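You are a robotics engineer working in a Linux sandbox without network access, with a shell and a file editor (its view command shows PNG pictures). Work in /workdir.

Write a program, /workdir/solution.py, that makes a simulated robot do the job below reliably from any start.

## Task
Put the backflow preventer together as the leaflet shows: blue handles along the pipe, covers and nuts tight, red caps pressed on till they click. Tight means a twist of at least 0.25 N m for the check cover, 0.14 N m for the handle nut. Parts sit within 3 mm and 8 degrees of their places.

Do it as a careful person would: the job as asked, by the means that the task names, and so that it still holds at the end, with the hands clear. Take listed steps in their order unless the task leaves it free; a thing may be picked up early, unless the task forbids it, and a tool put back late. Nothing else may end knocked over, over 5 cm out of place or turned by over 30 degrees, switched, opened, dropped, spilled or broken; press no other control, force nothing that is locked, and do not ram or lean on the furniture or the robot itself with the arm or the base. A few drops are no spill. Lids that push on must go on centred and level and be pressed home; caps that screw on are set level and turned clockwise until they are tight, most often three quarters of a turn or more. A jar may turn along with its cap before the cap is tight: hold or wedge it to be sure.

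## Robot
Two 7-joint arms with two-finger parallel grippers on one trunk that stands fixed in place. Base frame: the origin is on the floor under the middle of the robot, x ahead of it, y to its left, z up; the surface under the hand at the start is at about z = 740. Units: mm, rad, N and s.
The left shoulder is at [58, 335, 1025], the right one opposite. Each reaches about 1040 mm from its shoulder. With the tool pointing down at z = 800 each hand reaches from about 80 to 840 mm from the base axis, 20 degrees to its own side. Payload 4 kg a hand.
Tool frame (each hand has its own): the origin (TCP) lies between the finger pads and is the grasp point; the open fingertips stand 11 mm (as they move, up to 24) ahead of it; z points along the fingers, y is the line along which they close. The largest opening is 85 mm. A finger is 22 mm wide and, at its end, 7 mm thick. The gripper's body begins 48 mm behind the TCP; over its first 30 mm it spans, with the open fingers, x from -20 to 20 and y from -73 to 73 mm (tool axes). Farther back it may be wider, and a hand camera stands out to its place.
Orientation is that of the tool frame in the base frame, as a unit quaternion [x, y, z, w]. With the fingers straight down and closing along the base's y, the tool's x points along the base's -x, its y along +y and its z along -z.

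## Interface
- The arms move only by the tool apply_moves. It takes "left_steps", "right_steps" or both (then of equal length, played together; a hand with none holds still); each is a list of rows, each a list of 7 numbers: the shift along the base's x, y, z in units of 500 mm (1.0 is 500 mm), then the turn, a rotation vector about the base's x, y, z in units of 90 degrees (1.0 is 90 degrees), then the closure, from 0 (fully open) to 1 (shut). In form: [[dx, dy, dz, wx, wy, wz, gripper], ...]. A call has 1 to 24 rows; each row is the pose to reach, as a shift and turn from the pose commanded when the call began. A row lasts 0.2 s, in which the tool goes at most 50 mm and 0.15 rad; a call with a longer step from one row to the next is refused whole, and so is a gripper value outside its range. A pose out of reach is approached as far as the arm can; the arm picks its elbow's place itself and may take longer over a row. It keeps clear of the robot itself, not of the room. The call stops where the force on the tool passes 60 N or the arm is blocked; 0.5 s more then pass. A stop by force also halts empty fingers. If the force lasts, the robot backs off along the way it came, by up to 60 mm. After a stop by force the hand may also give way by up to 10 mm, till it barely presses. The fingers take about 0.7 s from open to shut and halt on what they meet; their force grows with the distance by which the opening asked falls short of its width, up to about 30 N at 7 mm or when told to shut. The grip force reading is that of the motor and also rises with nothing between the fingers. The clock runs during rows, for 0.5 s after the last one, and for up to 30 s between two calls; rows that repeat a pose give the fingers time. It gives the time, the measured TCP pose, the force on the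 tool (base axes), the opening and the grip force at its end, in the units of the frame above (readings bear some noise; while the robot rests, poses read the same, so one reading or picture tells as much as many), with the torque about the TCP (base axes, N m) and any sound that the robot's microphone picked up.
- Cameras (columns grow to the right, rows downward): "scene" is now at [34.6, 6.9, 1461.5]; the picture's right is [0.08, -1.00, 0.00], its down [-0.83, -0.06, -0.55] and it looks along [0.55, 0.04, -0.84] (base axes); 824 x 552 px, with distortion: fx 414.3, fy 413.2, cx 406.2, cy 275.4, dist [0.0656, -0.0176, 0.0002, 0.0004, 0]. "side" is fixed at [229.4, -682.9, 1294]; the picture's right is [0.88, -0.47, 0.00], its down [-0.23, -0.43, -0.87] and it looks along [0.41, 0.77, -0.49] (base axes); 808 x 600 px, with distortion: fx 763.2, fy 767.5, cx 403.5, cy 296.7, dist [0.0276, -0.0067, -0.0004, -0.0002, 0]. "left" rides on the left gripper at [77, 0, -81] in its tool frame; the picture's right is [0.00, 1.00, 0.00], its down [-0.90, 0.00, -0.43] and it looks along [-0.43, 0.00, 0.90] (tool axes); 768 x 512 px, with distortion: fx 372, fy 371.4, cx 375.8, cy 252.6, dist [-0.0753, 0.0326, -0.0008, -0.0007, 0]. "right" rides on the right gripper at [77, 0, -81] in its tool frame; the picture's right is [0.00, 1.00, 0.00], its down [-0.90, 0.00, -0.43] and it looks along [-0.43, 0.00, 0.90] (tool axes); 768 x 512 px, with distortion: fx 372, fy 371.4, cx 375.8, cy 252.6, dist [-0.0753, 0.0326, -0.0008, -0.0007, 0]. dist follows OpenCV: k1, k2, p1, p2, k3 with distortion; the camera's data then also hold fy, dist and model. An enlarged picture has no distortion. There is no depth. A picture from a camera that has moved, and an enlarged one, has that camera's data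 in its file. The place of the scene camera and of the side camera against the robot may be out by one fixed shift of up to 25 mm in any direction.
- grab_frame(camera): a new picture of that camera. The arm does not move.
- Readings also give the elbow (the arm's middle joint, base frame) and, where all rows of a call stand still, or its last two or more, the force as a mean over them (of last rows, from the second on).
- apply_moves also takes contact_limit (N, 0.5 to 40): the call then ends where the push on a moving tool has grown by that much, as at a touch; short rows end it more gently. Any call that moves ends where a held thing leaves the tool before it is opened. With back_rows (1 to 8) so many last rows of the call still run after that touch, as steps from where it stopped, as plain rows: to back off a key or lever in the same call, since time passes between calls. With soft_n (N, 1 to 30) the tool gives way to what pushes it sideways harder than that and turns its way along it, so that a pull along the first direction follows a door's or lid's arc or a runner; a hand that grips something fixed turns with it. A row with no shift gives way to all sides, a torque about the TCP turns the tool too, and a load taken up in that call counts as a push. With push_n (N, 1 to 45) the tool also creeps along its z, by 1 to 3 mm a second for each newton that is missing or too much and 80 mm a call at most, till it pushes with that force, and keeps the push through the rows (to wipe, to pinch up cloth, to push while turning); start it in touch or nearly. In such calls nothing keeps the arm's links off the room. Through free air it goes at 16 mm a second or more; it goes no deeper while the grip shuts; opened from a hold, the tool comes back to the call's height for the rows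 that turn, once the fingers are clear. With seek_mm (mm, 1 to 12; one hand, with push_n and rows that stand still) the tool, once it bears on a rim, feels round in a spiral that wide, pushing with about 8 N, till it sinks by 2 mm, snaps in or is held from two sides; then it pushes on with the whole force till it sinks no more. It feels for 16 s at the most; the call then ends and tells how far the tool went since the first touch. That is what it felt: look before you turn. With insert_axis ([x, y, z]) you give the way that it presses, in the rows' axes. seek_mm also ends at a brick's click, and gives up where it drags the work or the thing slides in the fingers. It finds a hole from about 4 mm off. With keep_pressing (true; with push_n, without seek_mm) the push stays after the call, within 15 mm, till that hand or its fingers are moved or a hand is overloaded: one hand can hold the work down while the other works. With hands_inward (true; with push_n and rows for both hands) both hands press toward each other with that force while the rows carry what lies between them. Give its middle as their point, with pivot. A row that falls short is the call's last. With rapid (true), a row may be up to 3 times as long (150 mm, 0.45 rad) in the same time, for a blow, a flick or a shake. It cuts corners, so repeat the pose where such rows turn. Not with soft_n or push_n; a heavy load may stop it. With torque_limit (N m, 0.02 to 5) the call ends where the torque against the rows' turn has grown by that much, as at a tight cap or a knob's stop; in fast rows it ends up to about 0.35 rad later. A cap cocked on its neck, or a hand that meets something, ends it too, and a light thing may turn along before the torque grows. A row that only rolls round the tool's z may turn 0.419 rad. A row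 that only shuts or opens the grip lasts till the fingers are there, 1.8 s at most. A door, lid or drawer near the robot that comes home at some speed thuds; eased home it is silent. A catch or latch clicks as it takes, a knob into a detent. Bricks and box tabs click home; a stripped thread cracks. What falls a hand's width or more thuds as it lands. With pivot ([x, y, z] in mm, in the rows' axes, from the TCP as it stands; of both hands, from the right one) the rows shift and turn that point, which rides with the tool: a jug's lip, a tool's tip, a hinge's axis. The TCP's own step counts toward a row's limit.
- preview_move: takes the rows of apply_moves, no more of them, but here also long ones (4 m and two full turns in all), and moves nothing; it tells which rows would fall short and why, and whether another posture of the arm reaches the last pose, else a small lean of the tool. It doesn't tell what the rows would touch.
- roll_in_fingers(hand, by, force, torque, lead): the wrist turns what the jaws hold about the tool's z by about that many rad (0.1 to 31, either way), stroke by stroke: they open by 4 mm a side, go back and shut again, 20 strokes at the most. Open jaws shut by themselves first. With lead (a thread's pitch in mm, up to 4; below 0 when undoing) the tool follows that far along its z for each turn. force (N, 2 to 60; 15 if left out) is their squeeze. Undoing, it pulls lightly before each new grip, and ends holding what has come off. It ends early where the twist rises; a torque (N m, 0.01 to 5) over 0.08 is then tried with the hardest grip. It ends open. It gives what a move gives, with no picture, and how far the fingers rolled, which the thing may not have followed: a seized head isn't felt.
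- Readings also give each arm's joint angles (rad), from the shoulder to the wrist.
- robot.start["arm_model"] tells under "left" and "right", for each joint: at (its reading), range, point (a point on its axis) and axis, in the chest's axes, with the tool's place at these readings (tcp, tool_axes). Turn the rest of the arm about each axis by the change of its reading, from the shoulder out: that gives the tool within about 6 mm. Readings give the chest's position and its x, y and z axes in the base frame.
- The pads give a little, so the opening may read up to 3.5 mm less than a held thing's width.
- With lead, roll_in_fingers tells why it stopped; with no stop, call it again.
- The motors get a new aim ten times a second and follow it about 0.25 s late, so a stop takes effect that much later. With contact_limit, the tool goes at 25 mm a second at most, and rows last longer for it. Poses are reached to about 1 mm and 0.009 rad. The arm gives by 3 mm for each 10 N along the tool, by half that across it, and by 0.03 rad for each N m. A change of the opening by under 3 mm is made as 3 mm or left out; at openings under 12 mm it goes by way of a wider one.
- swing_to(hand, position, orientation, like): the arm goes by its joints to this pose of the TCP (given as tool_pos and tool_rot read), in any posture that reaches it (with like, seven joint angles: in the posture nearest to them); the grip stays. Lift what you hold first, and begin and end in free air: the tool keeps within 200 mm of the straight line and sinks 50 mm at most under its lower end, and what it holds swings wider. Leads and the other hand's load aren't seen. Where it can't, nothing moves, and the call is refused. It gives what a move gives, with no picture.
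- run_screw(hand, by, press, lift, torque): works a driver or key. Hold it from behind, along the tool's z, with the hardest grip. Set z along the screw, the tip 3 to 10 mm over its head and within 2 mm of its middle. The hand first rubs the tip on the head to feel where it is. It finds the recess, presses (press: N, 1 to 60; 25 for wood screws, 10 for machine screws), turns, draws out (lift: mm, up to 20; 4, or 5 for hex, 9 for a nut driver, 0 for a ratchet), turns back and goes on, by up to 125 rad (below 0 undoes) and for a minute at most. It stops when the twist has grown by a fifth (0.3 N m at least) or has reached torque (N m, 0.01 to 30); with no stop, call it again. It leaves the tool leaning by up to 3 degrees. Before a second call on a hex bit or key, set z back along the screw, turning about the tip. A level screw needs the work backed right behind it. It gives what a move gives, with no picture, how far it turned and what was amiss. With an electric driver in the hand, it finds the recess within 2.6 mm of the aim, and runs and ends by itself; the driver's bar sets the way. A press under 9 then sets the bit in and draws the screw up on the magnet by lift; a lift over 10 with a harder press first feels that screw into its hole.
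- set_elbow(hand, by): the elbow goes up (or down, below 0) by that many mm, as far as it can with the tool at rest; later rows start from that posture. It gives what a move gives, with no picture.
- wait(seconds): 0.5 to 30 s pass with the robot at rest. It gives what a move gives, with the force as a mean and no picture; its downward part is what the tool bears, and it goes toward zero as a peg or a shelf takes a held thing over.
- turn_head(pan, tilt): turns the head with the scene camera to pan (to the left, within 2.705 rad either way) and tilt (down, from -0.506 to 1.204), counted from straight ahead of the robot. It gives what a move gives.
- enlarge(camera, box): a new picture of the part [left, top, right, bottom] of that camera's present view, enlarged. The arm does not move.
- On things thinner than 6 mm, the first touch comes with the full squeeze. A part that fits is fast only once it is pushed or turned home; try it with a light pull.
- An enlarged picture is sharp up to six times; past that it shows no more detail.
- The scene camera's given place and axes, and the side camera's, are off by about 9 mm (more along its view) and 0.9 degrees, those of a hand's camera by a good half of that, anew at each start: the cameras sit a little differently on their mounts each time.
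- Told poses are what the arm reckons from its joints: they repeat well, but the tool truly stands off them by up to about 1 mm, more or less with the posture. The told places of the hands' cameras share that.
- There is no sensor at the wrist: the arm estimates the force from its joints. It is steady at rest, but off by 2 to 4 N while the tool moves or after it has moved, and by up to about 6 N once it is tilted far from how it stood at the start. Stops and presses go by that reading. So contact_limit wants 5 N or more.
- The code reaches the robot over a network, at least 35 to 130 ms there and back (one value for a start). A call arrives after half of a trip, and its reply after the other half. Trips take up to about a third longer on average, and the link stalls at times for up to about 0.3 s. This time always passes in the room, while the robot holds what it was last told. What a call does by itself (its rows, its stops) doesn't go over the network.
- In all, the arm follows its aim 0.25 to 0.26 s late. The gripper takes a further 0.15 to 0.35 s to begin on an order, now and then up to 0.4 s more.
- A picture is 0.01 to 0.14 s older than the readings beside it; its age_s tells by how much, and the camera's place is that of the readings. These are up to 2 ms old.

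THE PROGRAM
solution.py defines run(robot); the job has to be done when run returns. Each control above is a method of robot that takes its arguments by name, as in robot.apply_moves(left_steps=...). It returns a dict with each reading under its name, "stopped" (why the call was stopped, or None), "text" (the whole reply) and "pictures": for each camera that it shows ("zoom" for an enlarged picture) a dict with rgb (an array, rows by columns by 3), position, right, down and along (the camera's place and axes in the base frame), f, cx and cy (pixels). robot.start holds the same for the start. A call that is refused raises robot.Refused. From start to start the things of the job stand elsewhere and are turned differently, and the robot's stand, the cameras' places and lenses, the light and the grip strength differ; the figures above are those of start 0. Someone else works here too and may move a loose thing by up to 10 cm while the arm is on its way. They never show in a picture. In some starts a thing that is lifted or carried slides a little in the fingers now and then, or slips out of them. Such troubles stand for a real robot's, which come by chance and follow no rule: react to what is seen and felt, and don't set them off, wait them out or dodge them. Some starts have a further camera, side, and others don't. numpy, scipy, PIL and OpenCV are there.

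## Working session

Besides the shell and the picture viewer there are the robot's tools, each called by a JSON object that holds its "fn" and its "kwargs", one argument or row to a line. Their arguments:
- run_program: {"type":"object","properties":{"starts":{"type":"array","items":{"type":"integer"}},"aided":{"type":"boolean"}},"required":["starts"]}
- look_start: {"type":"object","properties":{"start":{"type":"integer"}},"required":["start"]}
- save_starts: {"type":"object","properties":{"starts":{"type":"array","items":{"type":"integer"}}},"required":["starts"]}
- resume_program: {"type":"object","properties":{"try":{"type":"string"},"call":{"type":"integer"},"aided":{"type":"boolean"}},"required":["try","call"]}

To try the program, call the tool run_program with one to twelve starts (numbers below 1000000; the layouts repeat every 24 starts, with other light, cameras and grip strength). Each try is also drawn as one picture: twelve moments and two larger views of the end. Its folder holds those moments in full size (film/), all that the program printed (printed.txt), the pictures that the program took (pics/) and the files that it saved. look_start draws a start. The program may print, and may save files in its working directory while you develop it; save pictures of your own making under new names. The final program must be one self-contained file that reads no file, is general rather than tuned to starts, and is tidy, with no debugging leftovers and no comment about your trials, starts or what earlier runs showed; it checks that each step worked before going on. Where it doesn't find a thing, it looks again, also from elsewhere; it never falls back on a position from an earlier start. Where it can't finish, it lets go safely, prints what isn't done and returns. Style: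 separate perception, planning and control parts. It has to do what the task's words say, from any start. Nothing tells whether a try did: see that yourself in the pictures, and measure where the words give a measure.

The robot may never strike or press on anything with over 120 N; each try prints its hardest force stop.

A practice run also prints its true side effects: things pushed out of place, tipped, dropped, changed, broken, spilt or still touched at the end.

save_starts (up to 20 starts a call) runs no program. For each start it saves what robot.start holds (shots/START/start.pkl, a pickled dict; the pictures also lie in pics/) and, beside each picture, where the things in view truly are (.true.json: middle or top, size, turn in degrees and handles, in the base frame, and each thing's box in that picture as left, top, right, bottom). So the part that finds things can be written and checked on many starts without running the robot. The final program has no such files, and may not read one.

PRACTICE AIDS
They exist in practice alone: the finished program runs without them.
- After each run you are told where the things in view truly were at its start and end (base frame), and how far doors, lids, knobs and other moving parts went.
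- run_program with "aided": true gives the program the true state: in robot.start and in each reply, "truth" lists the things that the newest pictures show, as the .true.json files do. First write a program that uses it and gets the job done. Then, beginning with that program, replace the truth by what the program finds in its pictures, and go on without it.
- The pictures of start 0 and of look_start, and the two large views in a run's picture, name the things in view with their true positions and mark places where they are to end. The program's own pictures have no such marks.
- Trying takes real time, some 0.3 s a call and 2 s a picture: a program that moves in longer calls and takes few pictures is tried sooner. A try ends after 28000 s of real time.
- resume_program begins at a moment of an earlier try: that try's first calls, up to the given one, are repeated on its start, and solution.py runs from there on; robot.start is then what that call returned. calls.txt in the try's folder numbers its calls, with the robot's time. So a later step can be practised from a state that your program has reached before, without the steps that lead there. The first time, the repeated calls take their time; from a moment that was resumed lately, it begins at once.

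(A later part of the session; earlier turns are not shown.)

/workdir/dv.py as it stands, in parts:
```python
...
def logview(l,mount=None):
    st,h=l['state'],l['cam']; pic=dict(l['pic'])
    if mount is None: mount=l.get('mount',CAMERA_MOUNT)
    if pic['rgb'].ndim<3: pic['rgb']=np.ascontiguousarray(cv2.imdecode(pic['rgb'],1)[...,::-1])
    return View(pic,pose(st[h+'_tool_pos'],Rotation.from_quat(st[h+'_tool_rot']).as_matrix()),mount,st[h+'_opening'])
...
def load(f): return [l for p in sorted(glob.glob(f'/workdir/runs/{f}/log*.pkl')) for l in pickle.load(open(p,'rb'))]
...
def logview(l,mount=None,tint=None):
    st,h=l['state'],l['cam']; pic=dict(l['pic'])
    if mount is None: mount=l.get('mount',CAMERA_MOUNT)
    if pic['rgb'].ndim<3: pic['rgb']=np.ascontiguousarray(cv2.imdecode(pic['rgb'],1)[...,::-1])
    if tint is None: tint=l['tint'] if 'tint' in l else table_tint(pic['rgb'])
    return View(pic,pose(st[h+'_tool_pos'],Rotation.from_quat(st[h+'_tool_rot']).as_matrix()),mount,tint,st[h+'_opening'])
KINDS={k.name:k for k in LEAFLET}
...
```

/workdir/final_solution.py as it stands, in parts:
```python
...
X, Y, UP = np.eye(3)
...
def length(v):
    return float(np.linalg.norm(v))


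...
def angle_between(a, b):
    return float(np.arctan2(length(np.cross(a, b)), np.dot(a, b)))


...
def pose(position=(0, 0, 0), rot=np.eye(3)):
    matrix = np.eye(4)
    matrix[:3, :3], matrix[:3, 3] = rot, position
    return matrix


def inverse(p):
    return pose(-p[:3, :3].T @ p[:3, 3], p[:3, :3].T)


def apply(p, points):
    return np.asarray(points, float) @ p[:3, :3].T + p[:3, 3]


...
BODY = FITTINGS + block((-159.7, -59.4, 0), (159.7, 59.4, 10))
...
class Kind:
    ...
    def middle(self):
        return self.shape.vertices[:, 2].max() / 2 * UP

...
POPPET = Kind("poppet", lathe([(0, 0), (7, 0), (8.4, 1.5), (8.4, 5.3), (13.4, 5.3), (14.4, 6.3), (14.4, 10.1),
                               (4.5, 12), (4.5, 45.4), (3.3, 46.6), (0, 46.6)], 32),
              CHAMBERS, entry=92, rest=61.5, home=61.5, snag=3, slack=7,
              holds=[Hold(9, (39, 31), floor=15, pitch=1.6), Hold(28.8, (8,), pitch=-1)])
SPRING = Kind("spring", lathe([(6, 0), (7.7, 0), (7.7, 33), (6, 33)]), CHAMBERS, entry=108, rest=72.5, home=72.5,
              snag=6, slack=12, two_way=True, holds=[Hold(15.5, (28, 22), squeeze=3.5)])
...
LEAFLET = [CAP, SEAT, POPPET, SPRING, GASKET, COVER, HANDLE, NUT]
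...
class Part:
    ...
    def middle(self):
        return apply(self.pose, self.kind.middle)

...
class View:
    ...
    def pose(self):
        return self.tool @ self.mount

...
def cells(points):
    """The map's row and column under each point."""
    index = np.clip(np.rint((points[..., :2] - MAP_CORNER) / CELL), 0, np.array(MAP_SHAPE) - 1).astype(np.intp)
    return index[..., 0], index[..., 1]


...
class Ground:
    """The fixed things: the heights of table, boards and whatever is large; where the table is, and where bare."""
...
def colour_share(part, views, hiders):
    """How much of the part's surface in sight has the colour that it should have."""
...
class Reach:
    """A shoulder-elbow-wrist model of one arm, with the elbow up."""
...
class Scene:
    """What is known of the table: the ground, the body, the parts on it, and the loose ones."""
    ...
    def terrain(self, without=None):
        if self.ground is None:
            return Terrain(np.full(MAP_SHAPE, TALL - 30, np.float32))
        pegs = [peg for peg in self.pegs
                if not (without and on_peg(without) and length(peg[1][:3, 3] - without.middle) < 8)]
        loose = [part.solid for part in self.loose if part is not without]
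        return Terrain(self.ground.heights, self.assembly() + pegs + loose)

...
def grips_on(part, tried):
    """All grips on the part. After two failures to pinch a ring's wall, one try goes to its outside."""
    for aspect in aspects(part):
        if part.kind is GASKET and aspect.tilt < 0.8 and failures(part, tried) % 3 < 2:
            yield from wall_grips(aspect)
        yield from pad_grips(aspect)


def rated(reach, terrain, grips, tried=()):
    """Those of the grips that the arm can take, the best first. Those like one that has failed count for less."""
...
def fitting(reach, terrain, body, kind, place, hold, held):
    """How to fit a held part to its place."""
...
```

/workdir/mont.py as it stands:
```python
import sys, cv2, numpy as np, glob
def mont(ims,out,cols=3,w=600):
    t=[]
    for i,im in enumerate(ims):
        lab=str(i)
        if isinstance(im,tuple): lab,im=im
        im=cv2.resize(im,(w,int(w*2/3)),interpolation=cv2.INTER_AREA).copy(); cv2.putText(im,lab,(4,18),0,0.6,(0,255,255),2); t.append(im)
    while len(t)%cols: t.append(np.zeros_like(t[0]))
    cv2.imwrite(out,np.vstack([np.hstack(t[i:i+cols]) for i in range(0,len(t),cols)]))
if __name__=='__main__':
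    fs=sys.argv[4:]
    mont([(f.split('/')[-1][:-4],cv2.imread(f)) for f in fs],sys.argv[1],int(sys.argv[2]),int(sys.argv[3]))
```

View /workdir/tmp/a.png

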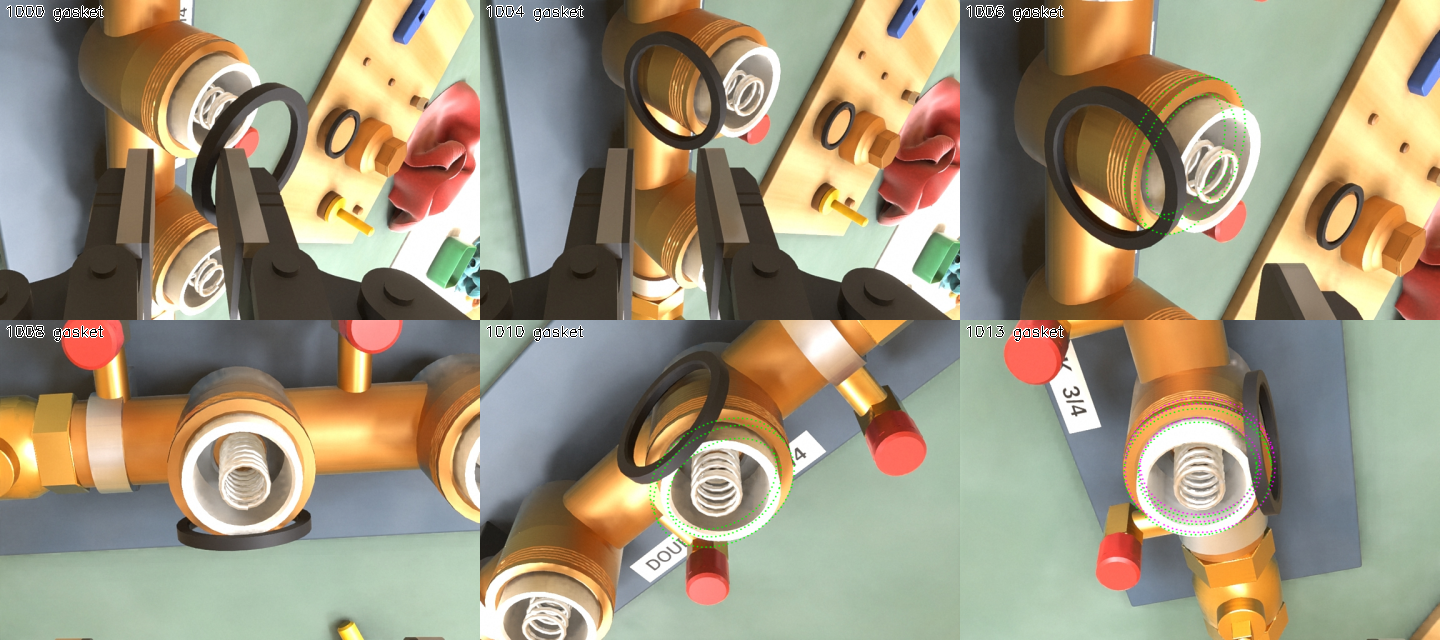

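```bash
cd /workdir && cat > t_share.py <<'E'
from dv import *
import collections
res=collections.defaultdict(list)
for run in sys.argv[1:]:
    L=load(run); body=None; fitted={}
    for i,l in enumerate(L):
        F=l.get('fits',[])
        for f in F:
            if f.get('what')=='body': body=f['pose']
            if 'ground' in f: body=f['body']
        P=[f for f in F if f.get('what')=='place']
        if not P: continue
        f=P[0]; k=KINDS[f['kind']]; part=Part(k,f['pose']); place=min(k.places,key=lambda pl:length(apply(body,(*pl,0))[:2]-part.middle[:2]))
        hid=[(BODY,body)]+[(kk.shape,body@pose((*pl,kk.home))) for kk in LEAFLET[:LEAFLET.index(k)] for pl in kk.places]
        sh=colour_share(part,[logview(l)],hid)
        res[k.name].append('%.2f'%sh+('[%s:%d]'%(run[-3:],l['n']) if 0.03<sh<0.45 and k is not SPRING else ''))
for k,v in res.items(): print(k,' '.join(sorted(v)))
E
python3 t_share.py 038_start137 038_start126 038_start141 038_start122 031_start90 026_start56 024_start46
```

```text
cap 0.00 0.00 0.00 0.00 0.46 0.47 0.50 0.60 0.61 0.62 0.87 0.88 0.89 0.90 0.92 0.94 0.95 0.95 0.96 0.97 0.97 0.97 0.97 0.97 0.97 0.97 0.97 0.98 0.98 0.98 0.98 0.98 0.98 0.98 0.99 0.99 0.99 0.99 0.99 0.99 0.99 0.99 0.99 1.00 1.00 1.00
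seat 0.00 0.00 0.01 0.02 0.28[t46:296] 0.34[141:315] 0.38[137:450] 0.41[126:429] 0.41[137:426] 0.41[t90:216] 0.44[122:383] 0.46 0.48 0.49 0.50 0.50 0.64
poppet 0.00 0.00 0.00 0.00 0.00 0.66 0.70 0.73 0.73 0.74 0.75 0.76 0.76 0.78 0.87 0.89 0.94
spring 0.00 0.01 0.04 0.10 0.15 0.17 0.19 0.31 0.43 0.45 0.45 0.47 0.49 0.50 0.52 0.58 0.59 0.59 0.75 0.83 0.83 0.87 0.88 0.89 0.90 0.91 0.92 0.92 0.92 0.92 0.93 0.93 0.94 0.94 0.96
gasket 0.00 0.00 0.03 0.13[126:1013] 0.17[126:1006] 0.18[t90:444] 0.22[t56:385] 0.27[t90:437] 0.32[141:1241] 0.50 0.67 0.70 0.71 0.76 0.77 0.77 0.79 0.80 0.81 0.83 0.83 0.83 0.84 0.85 0.85 0.85 0.86 0.86 0.88 0.89 0.90 0.92 0.93 0.93 0.94
cover 0.08[122:900] 0.09[137:908] 0.12[141:1357] 0.16[126:1095] 0.54 0.55 0.56 0.56 0.66 0.67 0.73 0.76 0.77 0.79 0.80 0.80 0.81 0.83
handle 0.00 0.00 0.00 0.00 0.00 0.33[126:1260] 0.37[t46:644] 0.38[126:1237] 0.48 0.80 0.81 0.83 0.92 0.92 0.95 0.96 0.96 0.97 0.98
nut 0.06[122:1176] 0.06[126:1417] 0.12[137:1150] 0.14[141:1759] 0.20[141:1728] 0.58 0.59 0.64 0.64 0.64 0.64 0.64 0.65 0.65 0.66 0.66 0.66 0.66 0.66 0.66 0.66 0.67 0.67 0.67 0.67 0.68 0.68 0.68 0.68 0.69 0.69 0.69 0.69 0.72
```

```bash
cd /workdir && grep -E "^(=====|SETBACK|plan|DROP|lowered|rolled|inspect|load)|  at place" runs/038_start122/say.txt | sed 's/ real [0-9]*//; s/  */ /g; s/moved \[[^]]*\]//' | cut -c1-150 | awk '/===== nut/{p=1} p' | head -80; cat > t_x.py <<'E'
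from dv import *
st=pickle.load(open('shots/0/start.pkl','rb'))
R=[Reach(st['arm_model'][s],np.array(st['chest position'])) for s in ('left','right')]
L=[l for l in load('038_start126') if l['n']<=576]; F=[f for l in L for f in l.get('fits',[])]; f=[f for f in F if 'ground' in f][-1]
sc=Scene(); sc.body=f['body']; sc.ground=Ground(np.float32(f['ground'][0]),None,f['ground'][1]); sc.loose=[Part(KINDS[k],p) for k,p in f['loose'] if k!='poppet']
p=Part(POPPET,[f for f in F if f.get('what')=='inspect'][-1]['pose']); print(p.middle,p.pose[:3,2],[(q.kind.name,q.middle.round()) for q in sc.loose if length(q.middle-p.middle)<120])
t=sc.terrain(); r,c=cells(p.middle); print(t.heights[r-30:r+31:6,c-30:c+31:6].astype(int))
for g in rated(R[0],t,grips_on(p,[]))[:400]:
    if g.hold.width==9 and g.family[2]==39: print(g.family[1:],round(g.cost,1),'lean %.0f'%np.degrees(angle_between(g.pose[:3,2],-UP)),'fit %.0f'%fitting(R[0],t,sc.body,POPPET,(42,0),g.hold,inverse(g.tool)).cost,end='; ')
E
python3 t_x.py | cut -c1-900
```

```text
===== nut right (128, 0) [ 679. -198. 762.] 2166.9
inspect nut [ 679.45 -198.6 761.91]  foot 758.7 tilt 0.0 match 0.84 out 0.42
plan (0, 3.2, 2) w 13.1 cost 4.1 lean 0 -> (128, 0) cost 0.0 drop 0.0 lean 0
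load nut shift [-0.03 -0.01 0.11] turn [-0. -0.1 -0. ] match 0.92
DROP nut [610.8 -86.4 838.2]
SETBACK nut Missing the nut is not in the hand
inspect nut [430.89 230.72 823.45]  foot 815.8 tilt 71.4 match 0.37 out 0.25
inspect nut [431.26 230.41 822.33]  foot 814.7 tilt 71.2 match 0.32 out 0.15
 at place nut [ 0.03 -0.17 -1.24] tilt 0.6 yaw 30 match 0.07 no
 at place nut [-3.4 -8.35 2.45] tilt 71.2 yaw -173 match 0.32 no
===== nut left (-128, 0) [679. 566. 773.] 2260.3
inspect nut [681.48 568.36 761.4 ]  foot 758.2 tilt 0.0 match 0.77 out 0.28
plan (0, 3.2, 2) w 13.1 cost 4.2 lean 0 -> (-128, 0) cost 0.1 drop 0.0 lean 0
load nut shift [-0.11 0.07 -0.01] turn [-0. -0.4 0.1] match 0.93
load nut shift [-0.11 0.06 -0.03] turn [ 0. -0.5 -0.1] match 0.88
lowered short 0.25 [ 0.18 -0.06]
rolled 7.5 height 84.8 tips 86.85
rolled 7.5 height 83.3 tips 82.35
rolled 7.5 height 81.8 tips 79.75
rolled 7.5 height 80.3 tips 79.25
rolled 7.5 height 78.8 tips 81.15
rolled 5.2 height 77.8 tips 80.25
rolled 7.5 height 76.3 tips 80.65
rolled 5.6 height 75.2 tips 84.65
 at place nut [0.11 0.1 0.22] tilt 0.9 yaw 18 match 0.82 HOME
rolled 7.1 height 78.6 tips 81.67
rolled 6.1 height 77.4 tips 81.47
rolled 6.1 height 76.2 tips 81.17
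rolled 1.0 height 75.8 tips 80.77
 at place nut [ 0.07 -0.25 1.14] tilt 0.6 yaw 13 match 0.75 HOME
===== nut left (128, 0) [756. 519. 760.] 2922.4
inspect nut [752.86 505.76 771.42]  foot 764.3 tilt 82.0 match 0.41 out 0.29
inspect nut [755.49 510.28 772.81]  foot 765.6 tilt 71.2 match 0.38 out 0.19
SETBACK nut Missing the nut is not where it was seen
===== nut left (128, 0) [531. 58. 749.] 2975.7
inspect nut [530.36 57.43 746.56]  foot 740.0 tilt 90.0 match 0.70 out 0.44
inspect nut [530.65 57.55 746.56]  foot 740.0 tilt 90.0 match 0.67 out 0.40
plan (70, 3.2, 2) w 15 cost 12.2 lean 20 -> [420. 40. 744.07] cost 9.4 drop 1.7 lean 32
load nut shift [-0.45 -0.04 -0.77] turn [ 0.1 -0.3 0.6] match 0.83
===== nut left (128, 0) [421. 40. 748.] 3024.7
inspect nut [420.23 39.79 743.2 ]  foot 740.0 tilt 0.0 match 0.75 out 0.49
plan (0, 3.2, 2) w 13.1 cost 4.1 lean 0 -> (128, 0) cost 0.0 drop 0.0 lean 0
load nut shift [-0.29 0.05 -0.58] turn [ 0. -0.7 -0.2] match 0.92
load nut shift [-0.23 0.05 -0.63] turn [-0. -0.7 -0.2] match 0.94
lowered short 0.35 [0.05 0.08]
rolled 7.5 height 84.8 tips 85.66
rolled 7.5 height 83.3 tips 81.76
rolled 7.5 height 81.8 tips 81.16
rolled 7.5 height 80.3 tips 79.16
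rolled 7.5 height 78.8 tips 80.16
rolled 5.7 height 77.7 tips 85.06
 at place nut [0.1 0.11 0.48] tilt 1.0 yaw 38 match 0.82 HOME
rolled 5.9 height 77.9 tips 85.17
 at place nut [-0.11 -0.37 0.5 ] tilt 0.8 yaw 27 match 0.85 HOME
rolled 5.8 height 78.6 tips 85.01
 at place nut [ 0.06 -0.14 0.82] tilt 0.6 yaw 24 match 0.80 HOME
rolled 4.0 height 78.8 tips 85.50
 at place nut [-0.03 -0.29 1.04] tilt 0.6 yaw 23 match 0.78 HOME
rolled 5.6 height 78.5 tips 85.12
 at place nut [0.13 0.29 0.57] tilt 0.5 yaw 22 match 0.74 HOME
rolled 4.5 height 78.6 tips 85.50
 at place nut [-0.1 0.17 0.55] tilt 0.5 yaw 20 match 0.83 HOME
===== nut left (128, 0) [423. 222. 823.] 3617.6
inspect nut [422.96 221.68 823.13]  foot 819.9 tilt 0.0 match 0.79 out 0.51
plan (0, 3.2, 2) w 13.1 cost 7.2 lean 0 -> (128, 0) cost 0.0 drop 0.0 lean 0
SETBACK nut Missing the nut is not in the hand
inspect nut [422.73 221.74 823.38]  foot 820.2 tilt 0.0 match 0.81 out 0.48
 at place nut [0.08 0.3 1.16] tilt 0.6 yaw 21 match 0.83 HOME
 at place nut [0.09 0.29 1.24] tilt 0.0 yaw -159 match 0.81 HOME
rolled 6.5 height 78.1 tips 85.08
 at place nut [ 0.11 -0. 0.28] tilt 1.1 yaw 19 match 0.87 HOME
rolled 3.9 height 78.6 tips 80.99
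rolled 4.6 height 77.7 tips 85.29
 at place nut [ 0.27 -0.56 1.1 ] tilt 0.5 yaw 17 match 0.73 HOME
rolled 5.7 height 78.8 tips 82.03
rolled 4.5 height 77.9 tips 85.33
 at place nut [0.08 0.19 0.91] tilt 0.6 yaw 15 match 0.84 HOME
rolled 7.5 height 78.0 tips 85.91
rolled 7.5 height 76.5 tips 85.01
rolled 5.9 height 75.3 tips 85.11
[485.32 143.16 750.51] [ 0.87 -0.42 -0.26] []
[[740 740 740 740 740 740 740 740 740 740 740]
 [740 740 740 740 740 740 740 740 740 740 740]
 [740 740 740 740 740 740 740 740 740 740 740]
 [740 740 740 740 740 740 740 740 740 740 740]
 [740 740 740 740 740 740 740 740 740 740 740]
 [740 740 740 740 740 740 740 740 740 740 740]
 [740 740 740 740 740 740 740 740 740 740 740]
 [740 740 740 740 740 740 740 740 740 740 740]
 [750 740 740 740 740 740 740 740 740 740 740]
 [750 740 740 740 740 740 740 740 740 740 740]
 [750 750 740 740 740 740 740 740 740 740 740]]
(110, 39, 3.5) 5.2 lean 5 fit inf; (100, 39, 2) 6.2 lean 5 fit inf; (110, 39, 2) 6.4 lean 5 fit inf; (110, 39, 5) 13.4 lean 5 fit inf; (110, 39, 2) 33.4 lean 15 fit inf; (110, 39, 2) 33.4 lean 15 fit inf; (100, 39, 2) 35.2 lean 15 fit inf; (-110, 39, 2) 38.8 lean 15 fit inf; (-110, 39, 2) 39.5 lean 15 fit inf; (110, 39, 7) 41.7 lean 5 fit inf; (-100, 39, 2) 42.7 lean 15 fit inf; (-100, 39, 2) 43.3 lean 15 fit inf; (110, 39, 3.5) 53.9 lean 15 fit inf; (110, 39, 3.5) 53.9 lean 15 fit inf; (100, 39, 3.5) 55.6 lean 15 fit inf; (-110, 39, 3.5) 59.3 lean 15 fit inf; (-110, 39, 3.5) 60.0 lean 15 fit inf; (-100, 39, 3.5) 63.1 lean 15 fit inf; (-100, 39, 3.5) 63.7 lean 15 fit inf; (-90, 39, 2) 71.8 lean 21 fit inf; (110, 39, 5) 74.4 lean 15 fit inf; (110, 39, 5) 74.4 lean 15 fit inf; (-110, 39, 5) 79.8 lean 15 fit inf; (-110, 39, 5) 80.5 lean 15 fit inf; (-100, 39, 5) 83.6 lean 15 fit inf; (-100,
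```

```bash
cd /workdir; wc -l src/*.py; cat mk.sh; cat devrun.py; ls runs | tail -20
```

```text
    28 src/00_dev.py
   200 src/10_geometry.py
   162 src/20_parts.py
   235 src/30_vision.py
   319 src/32_find.py
   140 src/34_measure.py
   103 src/40_arm.py
   354 src/42_plan.py
   180 src/60_hand.py
   163 src/62_look.py
   261 src/64_handle.py
   164 src/66_job.py
  2309 total
#!/bin/bash
cat src/[0-9]*.py "$@" > solution.py; python3 -m py_compile solution.py
def run(robot):
    try: Job(robot).run()
    except Exception: import traceback; say(traceback.format_exc()); print("EXC")
    finally: save()
031_start73
031_start76
031_start79
031_start83
031_start86
031_start88
031_start90
032_start70
033_start73
034_start73
035_start70
036_start70
037_start100
037_start107
037_start113
037_start70
038_start122
038_start126
038_start137
038_start141
```

```bash
cd /workdir; cat src/00_dev.py src/10_geometry.py src/20_parts.py
```

```text
import time, pickle, json, sys
LOG=[]; TAG=['']
def say(*a): print(*a,file=open('say.txt','a'))
def note(**k): LOG[-1].setdefault('fits',[]).append(k)
import numpy as np
np.set_printoptions(precision=2, suppress=True, linewidth=200)
def trace(link,control,arguments,reply):
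    link.n=getattr(link,'n',0)+1
    r=link.readings
    if control in ('grab_frame','enlarge'): return
    hs=[h for h in ('left','right') if h+'_steps' in arguments or arguments.get('hand')==h]
    extra=[l[:330].replace('the force on the tool changed by as much as was asked; the commanded pose now lies on the row\'s line, as far along as the tool got','TOUCH') for l in reply['text'].split('\n') if not l.startswith(('left_','right_','chest','head pan','time')) and 'joints allow' not in l]
    opt=' '.join('%s=%s'%(k[:7],len(v) if k.endswith('steps') else (np.round(v,2).tolist() if not isinstance(v,(str,bool)) else v)) for k,v in arguments.items())
    say('  .%d'%link.n,r['time'],control[:5].replace('apply',''),opt,*['%s F%s T%s o%s/%s e%d q%s'%(r[h+'_tool_pos'],r[h+'_wrist_force'],r[h+'_torque'][2],r[h+'_opening'],r[h+'_finger_force'],r[h+'_elbow'][2],[round(r[h+'_joint angles'][k],1) for k in (2,4,5,6)]) for h in hs or (['left','right'] if control=='wait' else [])],*extra)
def keep(hand,pic,box):
    pic={k:v for k,v in pic.items() if k!='truth'}; pic['rgb']=cv2.imencode('.jpg',np.asarray(pic['rgb'])[...,::-1],[1,97,cv2.IMWRITE_JPEG_SAMPLING_FACTOR,cv2.IMWRITE_JPEG_SAMPLING_FACTOR_444])[1]
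    h=hand.side
    LOG.append(dict(n=hand.link.n,tag=TAG[0],cam=h,box=box,pic=pic,mount=hand.mount,tint=hand.tint,state={k:v for k,v in hand.link.readings.items() if k.startswith(h)}))
def save():
    for k in range(0,len(LOG),60): pickle.dump(LOG[k:k+60],open('log%02d.pkl'%(k//60),'wb'))
def load_log(f):
    import glob
    return [l for p in sorted(glob.glob(f'/workdir/runs/{f}/log*.pkl')) for l in pickle.load(open(p,'rb'))]
SKIP=(); GO_ON=True; T0=time.time()
def report(part,body,place):
    l=inverse(body)@part.pose
    say('  at place',part.kind.name,l[:3,3]-[*place,part.kind.home],'tilt %.1f yaw %.0f match %.2f'%(np.degrees(angle_between(l[:3,2],UP)),np.degrees(heading(l[:3,0])),part.match),'HOME' if sits_home(part,body,place) else 'no')
    note(what='place',kind=part.kind.name,pose=part.pose)
import contextlib
import itertools
import re
from dataclasses import dataclass
from functools import cached_property, lru_cache

import cv2
import numpy as np
from scipy import ndimage
from scipy.spatial.transform import Rotation

# ======================================================================================
# Geometry. Lengths are in mm, angles in rad; a pose is a 4 x 4 matrix.
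# ======================================================================================

X, Y, UP = np.eye(3)


def unit(v):
    return v / np.maximum(np.linalg.norm(v, axis=-1, keepdims=True), 1e-12)


def length(v):
    return float(np.linalg.norm(v))


def turn(rotvec):
    return cv2.Rodrigues(np.asarray(rotvec, float))[0]


def rotvec_of(rot):
    return Rotation.from_matrix(rot).as_rotvec()


def angle_between(a, b):
    return float(np.arctan2(length(np.cross(a, b)), np.dot(a, b)))


def swing(a, b):
    """The shortest rotation that takes direction a to direction b."""
    axis = np.cross(a, b)
    if length(axis) < 1e-9:
        axis = np.cross(a, X if abs(a[0]) < 0.9 else Y)
    return turn(unit(axis) * angle_between(a, b))


def wrap(angle, period=2 * np.pi):
    return (angle + period / 2) % period - period / 2


def heading(v):
    return float(np.arctan2(v[1], v[0]))


def level(angle):
    """The horizontal direction with this heading."""
    return np.array([np.cos(angle), np.sin(angle), 0.0])


def pose(position=(0, 0, 0), rot=np.eye(3)):
    matrix = np.eye(4)
    matrix[:3, :3], matrix[:3, 3] = rot, position
    return matrix


def inverse(p):
    return pose(-p[:3, :3].T @ p[:3, 3], p[:3, :3].T)


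def apply(p, points):
    return np.asarray(points, float) @ p[:3, :3].T + p[:3, 3]


def shifted(p, by):
    return pose(p[:3, 3] + by, p[:3, :3])


def nudged(p, step):
    """The pose shifted by step[:3] and turned about its own origin by step[3:], in outer axes."""
    return pose(p[:3, 3] + step[:3], turn(step[3:]) @ p[:3, :3])


def apart(a, b):
    """A distance between two poses, in which a turn by 0.1 rad counts as 14 mm."""
    return length((a - b) * (100, 100, 100, 1))


def rise(value, start, end):
    """Goes from 0 at start to 1 at end, in either direction."""
    return np.clip((value - start) / (end - start), 0, 1)


def sphere(step):
    """Directions about this angle apart, in rings from straight up to straight down."""
    return np.array([np.sin(tilt) * level(around) + np.cos(tilt) * UP
                     for tilt in np.linspace(0, np.pi, round(np.pi / step) + 1)
                     for around in np.linspace(0, 2 * np.pi, max(round(2 * np.pi * np.sin(tilt) / step), 1), False)])


class Shape:
    """A solid made of convex four-sided faces, which can tell the edges that a camera sees of it."""

    def __init__(self, vertices, faces):
        self.vertices, self.faces = np.asarray(vertices, float), np.asarray(faces)
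        corner = self.vertices[self.faces]
        self.areas = np.cross(corner[:, 2] - corner[:, 0], corner[:, 3] - corner[:, 1]) / 2
        self.normals = unit(self.areas)
        ends = np.sort(np.stack([self.faces, np.roll(self.faces, -1, 1)], -1).reshape(-1, 2), 1)
        order = np.lexsort(ends.T)
        paired = np.flatnonzero((ends[order[1:]] == ends[order[:-1]]).all(1))
        self.edges = ends[order[paired]]
        self.sides = np.stack([order[paired], order[paired + 1]], 1) // 4
        self.crease = (self.normals[self.sides[:, 0]] * self.normals[self.sides[:, 1]]).sum(1) < 0.88

    def __add__(self, other):
        return Shape(np.vstack([self.vertices, other.vertices]),
                     np.vstack([self.faces, other.faces + len(self.vertices)]))

    def at(self, position=(0, 0, 0), rot=np.eye(3)):
        return Shape(self.vertices @ rot.T + position, self.faces)

    def facing(self, eye):
        return ((eye - self.vertices[self.faces[:, 0]]) * self.normals).sum(1) > 0

    def hides(self, eye, points):
        """Which of the points lie behind the shape, seen from the eye."""
        front = self.facing(eye)
        corner = self.vertices[self.faces[front]] - eye
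        normals, rays = self.normals[front], (points - eye).T.astype(np.float32)
        hidden = normals.astype(np.float32) @ rays < (normals * corner[:, 0]).sum(1)[:, None] - 0.05
        for k in range(4):
            hidden &= np.cross(corner[:, k], corner[:, (k + 1) % 4]).astype(np.float32) @ rays <= 0
        return hidden.any(0)

    def outline(self, eye, spacing):
        """Points along the creases and contours in sight, spaced by an angle of view.

        Gives each point's edge and its share of the way along that edge."""
        front = self.facing(eye)[self.sides]
        shown = np.flatnonzero((front[:, 0] != front[:, 1]) | (self.crease & front.any(1)))
        ends = unit(self.vertices[self.edges[shown]] - eye)
        span = np.linalg.norm(ends[:, 1] - ends[:, 0], axis=1)
        total = np.cumsum(span)
        along = np.arange(spacing / 2, total[-1], spacing)
        index = np.searchsorted(total, along)
        edge, share = shown[index], 1 - (total[index] - along) / span[index]
        seen = ~self.hides(eye, self.on_edges(edge, share)[0])
        return edge[seen], share[seen]

    def on_edges(self, edge, share):
        a, b = self.vertices[self.edges[edge, 0]], self.vertices[self.edges[edge, 1]]
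        return a + (b - a) * share[:, None], unit(b - a)

    def surface(self, eye, count):
        """So many points spread over the surface in sight."""
        corner, chance = self.vertices[self.faces], np.random.default_rng(0)
        seen = np.maximum((self.areas * unit(eye - corner[:, 0])).sum(1), 0)
        points = (corner[chance.choice(len(seen), 3 * count, p=seen / seen.sum())]
                  * chance.dirichlet(np.ones(4), 3 * count)[..., None]).sum(1)
        return np.resize(points[~self.hides(eye, points)], (count, 3))


def skin(rings):
    """The solid bounded by a closed series of rings of points. A ring of like points is a pole."""
    rings = np.asarray(rings, float)
    ring = np.arange(rings.size // 3).reshape(rings.shape[:2])
    pole = np.ptp(rings, axis=1).max(1) < 1e-9
    ring[pole] = ring[pole, :1]
    upper = np.roll(ring, -1, 0)
    faces = np.stack([ring, np.roll(ring, -1, 1), np.roll(upper, -1, 1), upper], -1)
    return Shape(rings.reshape(-1, 3), faces[~(pole & np.roll(pole, -1))].reshape(-1, 4))


def circle(radius, height, sides, phase=0.0):
    return [radius * level(phase + 2 * np.pi * k / sides) + height * UP for k in range(sides)]


def lathe(profile, sides=24, phase=0.0):
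    """The solid swept by a closed (radius, height) profile that runs outward at the bottom."""
    return skin([circle(radius, height, sides, phase) for radius, height in profile])


def rod(radius, bottom, top, sides=24, phase=0.0, chamfer=0.0):
    crown = [(radius, top - chamfer), (radius - chamfer, top)] if chamfer else [(radius, top)]
    return lathe([(0, bottom), (radius, bottom), *crown, (0, top)], sides, phase)


def hexagon(flats, bottom, top, phase=0.0):
    return rod(flats / np.sqrt(3), bottom, top, 6, phase)


def block(low, high):
    return Shape(list(itertools.product(*zip(low, high))),
                 [(0, 1, 3, 2), (4, 6, 7, 5), (0, 4, 5, 1), (2, 3, 7, 6), (0, 2, 6, 4), (1, 5, 7, 3)])


def slab(corners, half):
    """The solid between x = -half and x = half over four (y, z) corners, given counterclockwise."""
    a, b, c, d = corners
    return Shape([(x, *corner) for x in (-half, half) for corner in (a, d, b, c)], block(-UP, UP).faces)


# ======================================================================================
# The things of the job. A part's frame has its origin under its middle and z along its axis.
# The body's frame has its origin under the plate, x along the pipe and the cocks toward -y.
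# ======================================================================================

TABLE, BOARD, CLOTH, TALL = 740.0, 749.0, 800.0, 960.0
CHAMBERS, STEMS = [(-42, 0), (42, 0)], [(-128, 0), (128, 0)]
COCKS = [(-86, -40), (0, -40), (86, -40)]


def pipework_shape():
    shape = rod(16, -110, 110).at((0, 0, 42), turn(Y * np.pi / 2))
    for x, y in CHAMBERS:
        shape += lathe([(0, 21), (16, 21.5), (19.5, 24), (22, 28), (23, 33), (23, 83.1), (19.55, 83.1),
                        (18.35, 81.9), (18.35, 61.1), (0, 61.1)], 40).at((x, y, 0))
    for x, y in STEMS:
        shape += (rod(9.9, 45, 67.8) + rod(5.55, 67, 77.5, 4, np.pi / 4) + rod(4, 77, 89, 16, chamfer=1)).at((x, y, 0))
        valve = hexagon(33, 100.3, 112.7, np.pi / 6) + hexagon(33, 143.3, 155.7, np.pi / 6) + rod(18.55, 82, 94)
        valve += lathe([(0, 112), (16.2, 112), (18, 118), (19, 124), (19, 132), (18, 138), (16.2, 144), (0, 144)])
        shape += valve.at((0, 0, 42), turn(Y * np.sign(x) * np.pi / 2))
    for x, y in COCKS:
        shape += (hexagon(14.8, 35.3, 56, np.pi / 6) + rod(4.8, 55, 66, 16, chamfer=1)).at((x, y, 0))
        shape += rod(5.9, 5, 38, 12).at((x, 0, 42.1), turn(X * np.pi / 2))
    return shape


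def handle_shape():
    def ring(quarter, z):
        half = quarter + [(-x, y) for x, y in quarter[::-1]]
        return [(side * x, side * y, z) for side in (1, -1) for x, y in half]
    rim = [(28.6, 3.7), (28.1, 5.6), (26.6, 7.0), (24.6, 7.6), (9.8, 8.8)]
    hole = [(4.35, 1), (4.35, 2), (4.35, 3), (4.35, 4.35), (2, 4.35)]
    return skin([ring(hole, 0), ring(rim, 0), ring(rim, 11), ring(hole, 11)])


def nut_shape():
    def ring(z):
        return [6.55 / np.cos(wrap(a, np.pi / 3)) * level(a) + z * UP for a in np.arange(24) * np.pi / 12]
    return skin([circle(4.3, 0, 24), ring(0), ring(6.4), circle(4.3, 6.4, 24)])


def wire_points(turns):
    """Points on the spring's wire, about the spring's middle, so many turns from the wire's middle."""
    heights = np.interp(turns, (-4, -3.08, 3.08, 4), (-16, -15.25, 15.25, 16))
    return np.stack([6.8 * np.cos(2 * np.pi * turns), 6.8 * np.sin(2 * np.pi * turns), heights], -1)


FITTINGS = pipework_shape() + block((-55, -56.9, 9), (55, -42.8, 10.2))
BODY = FITTINGS + block((-159.7, -59.4, 0), (159.7, 59.4, 10))


@dataclass(frozen=True)
class Hold:
    """A way to take a part between the pads, across its axis."""
    width: float
    heights: tuple                  # points of the axis to go for, the best first
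    lines: tuple = tuple(range(0, 360, 15))     # headings of the closing line, in degrees
    floor: float = -np.inf          # the pads must stay above this height
    squeeze: float = 8.0            # by how much less than the width the fingers are asked to open
    pitch: float = np.radians(75)   # the part can be fitted with the tool this far off its axis; never if negative


@dataclass(eq=False)
class Kind:
    """A kind of part. Heights are those of its underside in the body's frame."""
    name: str
    shape: Shape
    places: list
    entry: float                    # where it begins to engage
    rest: float                     # where it comes to by a light push
    home: float                     # where it sits at the end
    snag: float                     # stopped this far above its rest, it has not gone in
    slack: float                    # it may be let go this far above its rest
    holds: list
    spin: float = 0.0               # the turn about its axis after which it looks the same; 0 if round
    two_way: bool = False           # the same either way up
    tight: float = 0.0              # the twist in N m that it must be screwed down with
    lead: float = 0.0               # its thread's pitch

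    @cached_property
    def middle(self):
        return self.shape.vertices[:, 2].max() / 2 * UP

    @cached_property
    def radius(self):
        return np.linalg.norm(self.shape.vertices - self.middle, axis=1).max()

    @cached_property
    def safe_tilt(self):
        """A tilt from which the part, let go on the table, falls back onto its underside."""
        underside = self.shape.vertices[self.shape.vertices[:, 2] < 0.01]
        return 0.6 * np.arctan2(underside[:, :2].max(0).min(), self.middle[2])


FLATS, CORNERS = tuple(range(0, 360, 60)), tuple(range(30, 360, 60))
CAP = Kind("cap", lathe([(0, 11), (5.1, 11), (5.1, 1), (6.1, 0), (8.4, 0), (8.4, 14.8), (7.1, 16), (0, 16)]),
           COCKS, entry=66, rest=56.9, home=55.6, snag=4, slack=3, holds=[Hold(16.8, (11, 8, 14))])
SEAT = Kind("seat", lathe([(8.9, 0), (16.6, 0), (18, 1.4), (18, 30.9), (15.9, 30.9), (14.9, 29.9), (14.9, 4.9),
                           (9.9, 4.9), (8.9, 3.9)], 36),
            CHAMBERS, entry=83.1, rest=61.1, home=61.1, snag=5, slack=9, holds=[Hold(36, (27, 16), pitch=0.7)])
POPPET = Kind("poppet", lathe([(0, 0), (7, 0), (8.4, 1.5), (8.4, 5.3), (13.4, 5.3), (14.4, 6.3), (14.4, 10.1),
                               (4.5, 12), (4.5, 45.4), (3.3, 46.6), (0, 46.6)], 32),
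              CHAMBERS, entry=92, rest=61.5, home=61.5, snag=3, slack=7,
              holds=[Hold(9, (39, 31), floor=15, pitch=1.6), Hold(28.8, (8,), pitch=-1)])
SPRING = Kind("spring", lathe([(6, 0), (7.7, 0), (7.7, 33), (6, 33)]), CHAMBERS, entry=108, rest=72.5, home=72.5,
              snag=6, slack=12, two_way=True, holds=[Hold(15.5, (28, 22), squeeze=3.5)])
GASKET = Kind("gasket", lathe([(18.3, 0), (22.6, 0), (22.6, 3.9), (18.3, 3.9)], 36), CHAMBERS, entry=108, rest=90,
              home=83.1, snag=5, slack=20, two_way=True, holds=[Hold(45.2, (3.1,), squeeze=27, pitch=-1)])
COVER = Kind("cover", lathe([(0, 18), (23.4, 18), (23.4, 0), (27, 0), (27, 17), (20.2, 21.5), (13, 25), (0, 25)], 36)
             + hexagon(31.4, 21, 38.4, np.pi / 6),
             CHAMBERS, entry=104, rest=79.3, home=75, snag=3.3, slack=0, spin=np.pi / 3, tight=0.25, lead=1.5,
             holds=[Hold(31.4, (34,), FLATS, floor=26, pitch=0.09), Hold(54, (9,), pitch=-1)])
HANDLE = Kind("handle", handle_shape(), STEMS, entry=89, rest=67.8, home=67.8, snag=5, slack=2, spin=np.pi,
              two_way=True, holds=[Hold(17.6, (7,), (90, 270), pitch=0.6), Hold(57.2, (5.5,), (0, 180), pitch=-1)])
NUT = Kind("nut", nut_shape(), STEMS, entry=89, rest=86.3, home=78.8, snag=2.2, slack=0, spin=np.pi / 3, two_way=True,
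           tight=0.14, lead=1.25, holds=[Hold(13.1, (3.2,), FLATS, floor=1, pitch=0.09),
                                         Hold(13.1, (3.2,), FLATS, pitch=-1), Hold(15, (3.2,), CORNERS, pitch=-1)])
WALL_PINCH = Hold(8.8, (), squeeze=6.8)
LEAFLET = [CAP, SEAT, POPPET, SPRING, GASKET, COVER, HANDLE, NUT]


@dataclass(eq=False)
class Part:
    kind: Kind
    pose: np.ndarray
    match: float = 1.0

    @property
    def middle(self):
        return apply(self.pose, self.kind.middle)

    @property
    def tilt(self):
        return angle_between(self.pose[:3, 2], UP)

    @property
    def foot(self):
        return apply(self.pose, self.kind.shape.vertices)[:, 2].min()

    @property
    def solid(self):
        return self.kind.shape, self.pose

    def flipped(self):
        """The same solid, for a part that is the same either way up."""
        return Part(self.kind, self.pose @ pose(2 * self.kind.middle, turn(np.pi * X)), self.match)


def fingertip(opening):
    """How far the fingertips stand ahead of the TCP."""
    return float(np.interp(opening, (0, 17, 29, 42, 59, 72, 85), (24.1, 24.3, 23.7, 22.1, 19.1, 15.5, 11.0)))


def fingers_shape(opening):
    """Both fingers with their links in the tool's frame, a little larger than they are."""
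    gap, tip = opening / 2, fingertip(opening)
    finger = block((-11.5, gap - 0.4, tip - 38), (11.5, gap + 8, tip + 0.5))
    finger += slab([(gap + 1, tip - 48), (gap + 17, tip - 48), (gap + 14, tip - 1), (gap + 1, tip - 1)], 9)
    finger += slab([(max(gap - 9, 0), -64), (78, -64), (gap + 38, tip - 48), (gap + 1, tip - 41)], 17)
    return finger + finger.at(rot=turn(np.pi * UP))
```

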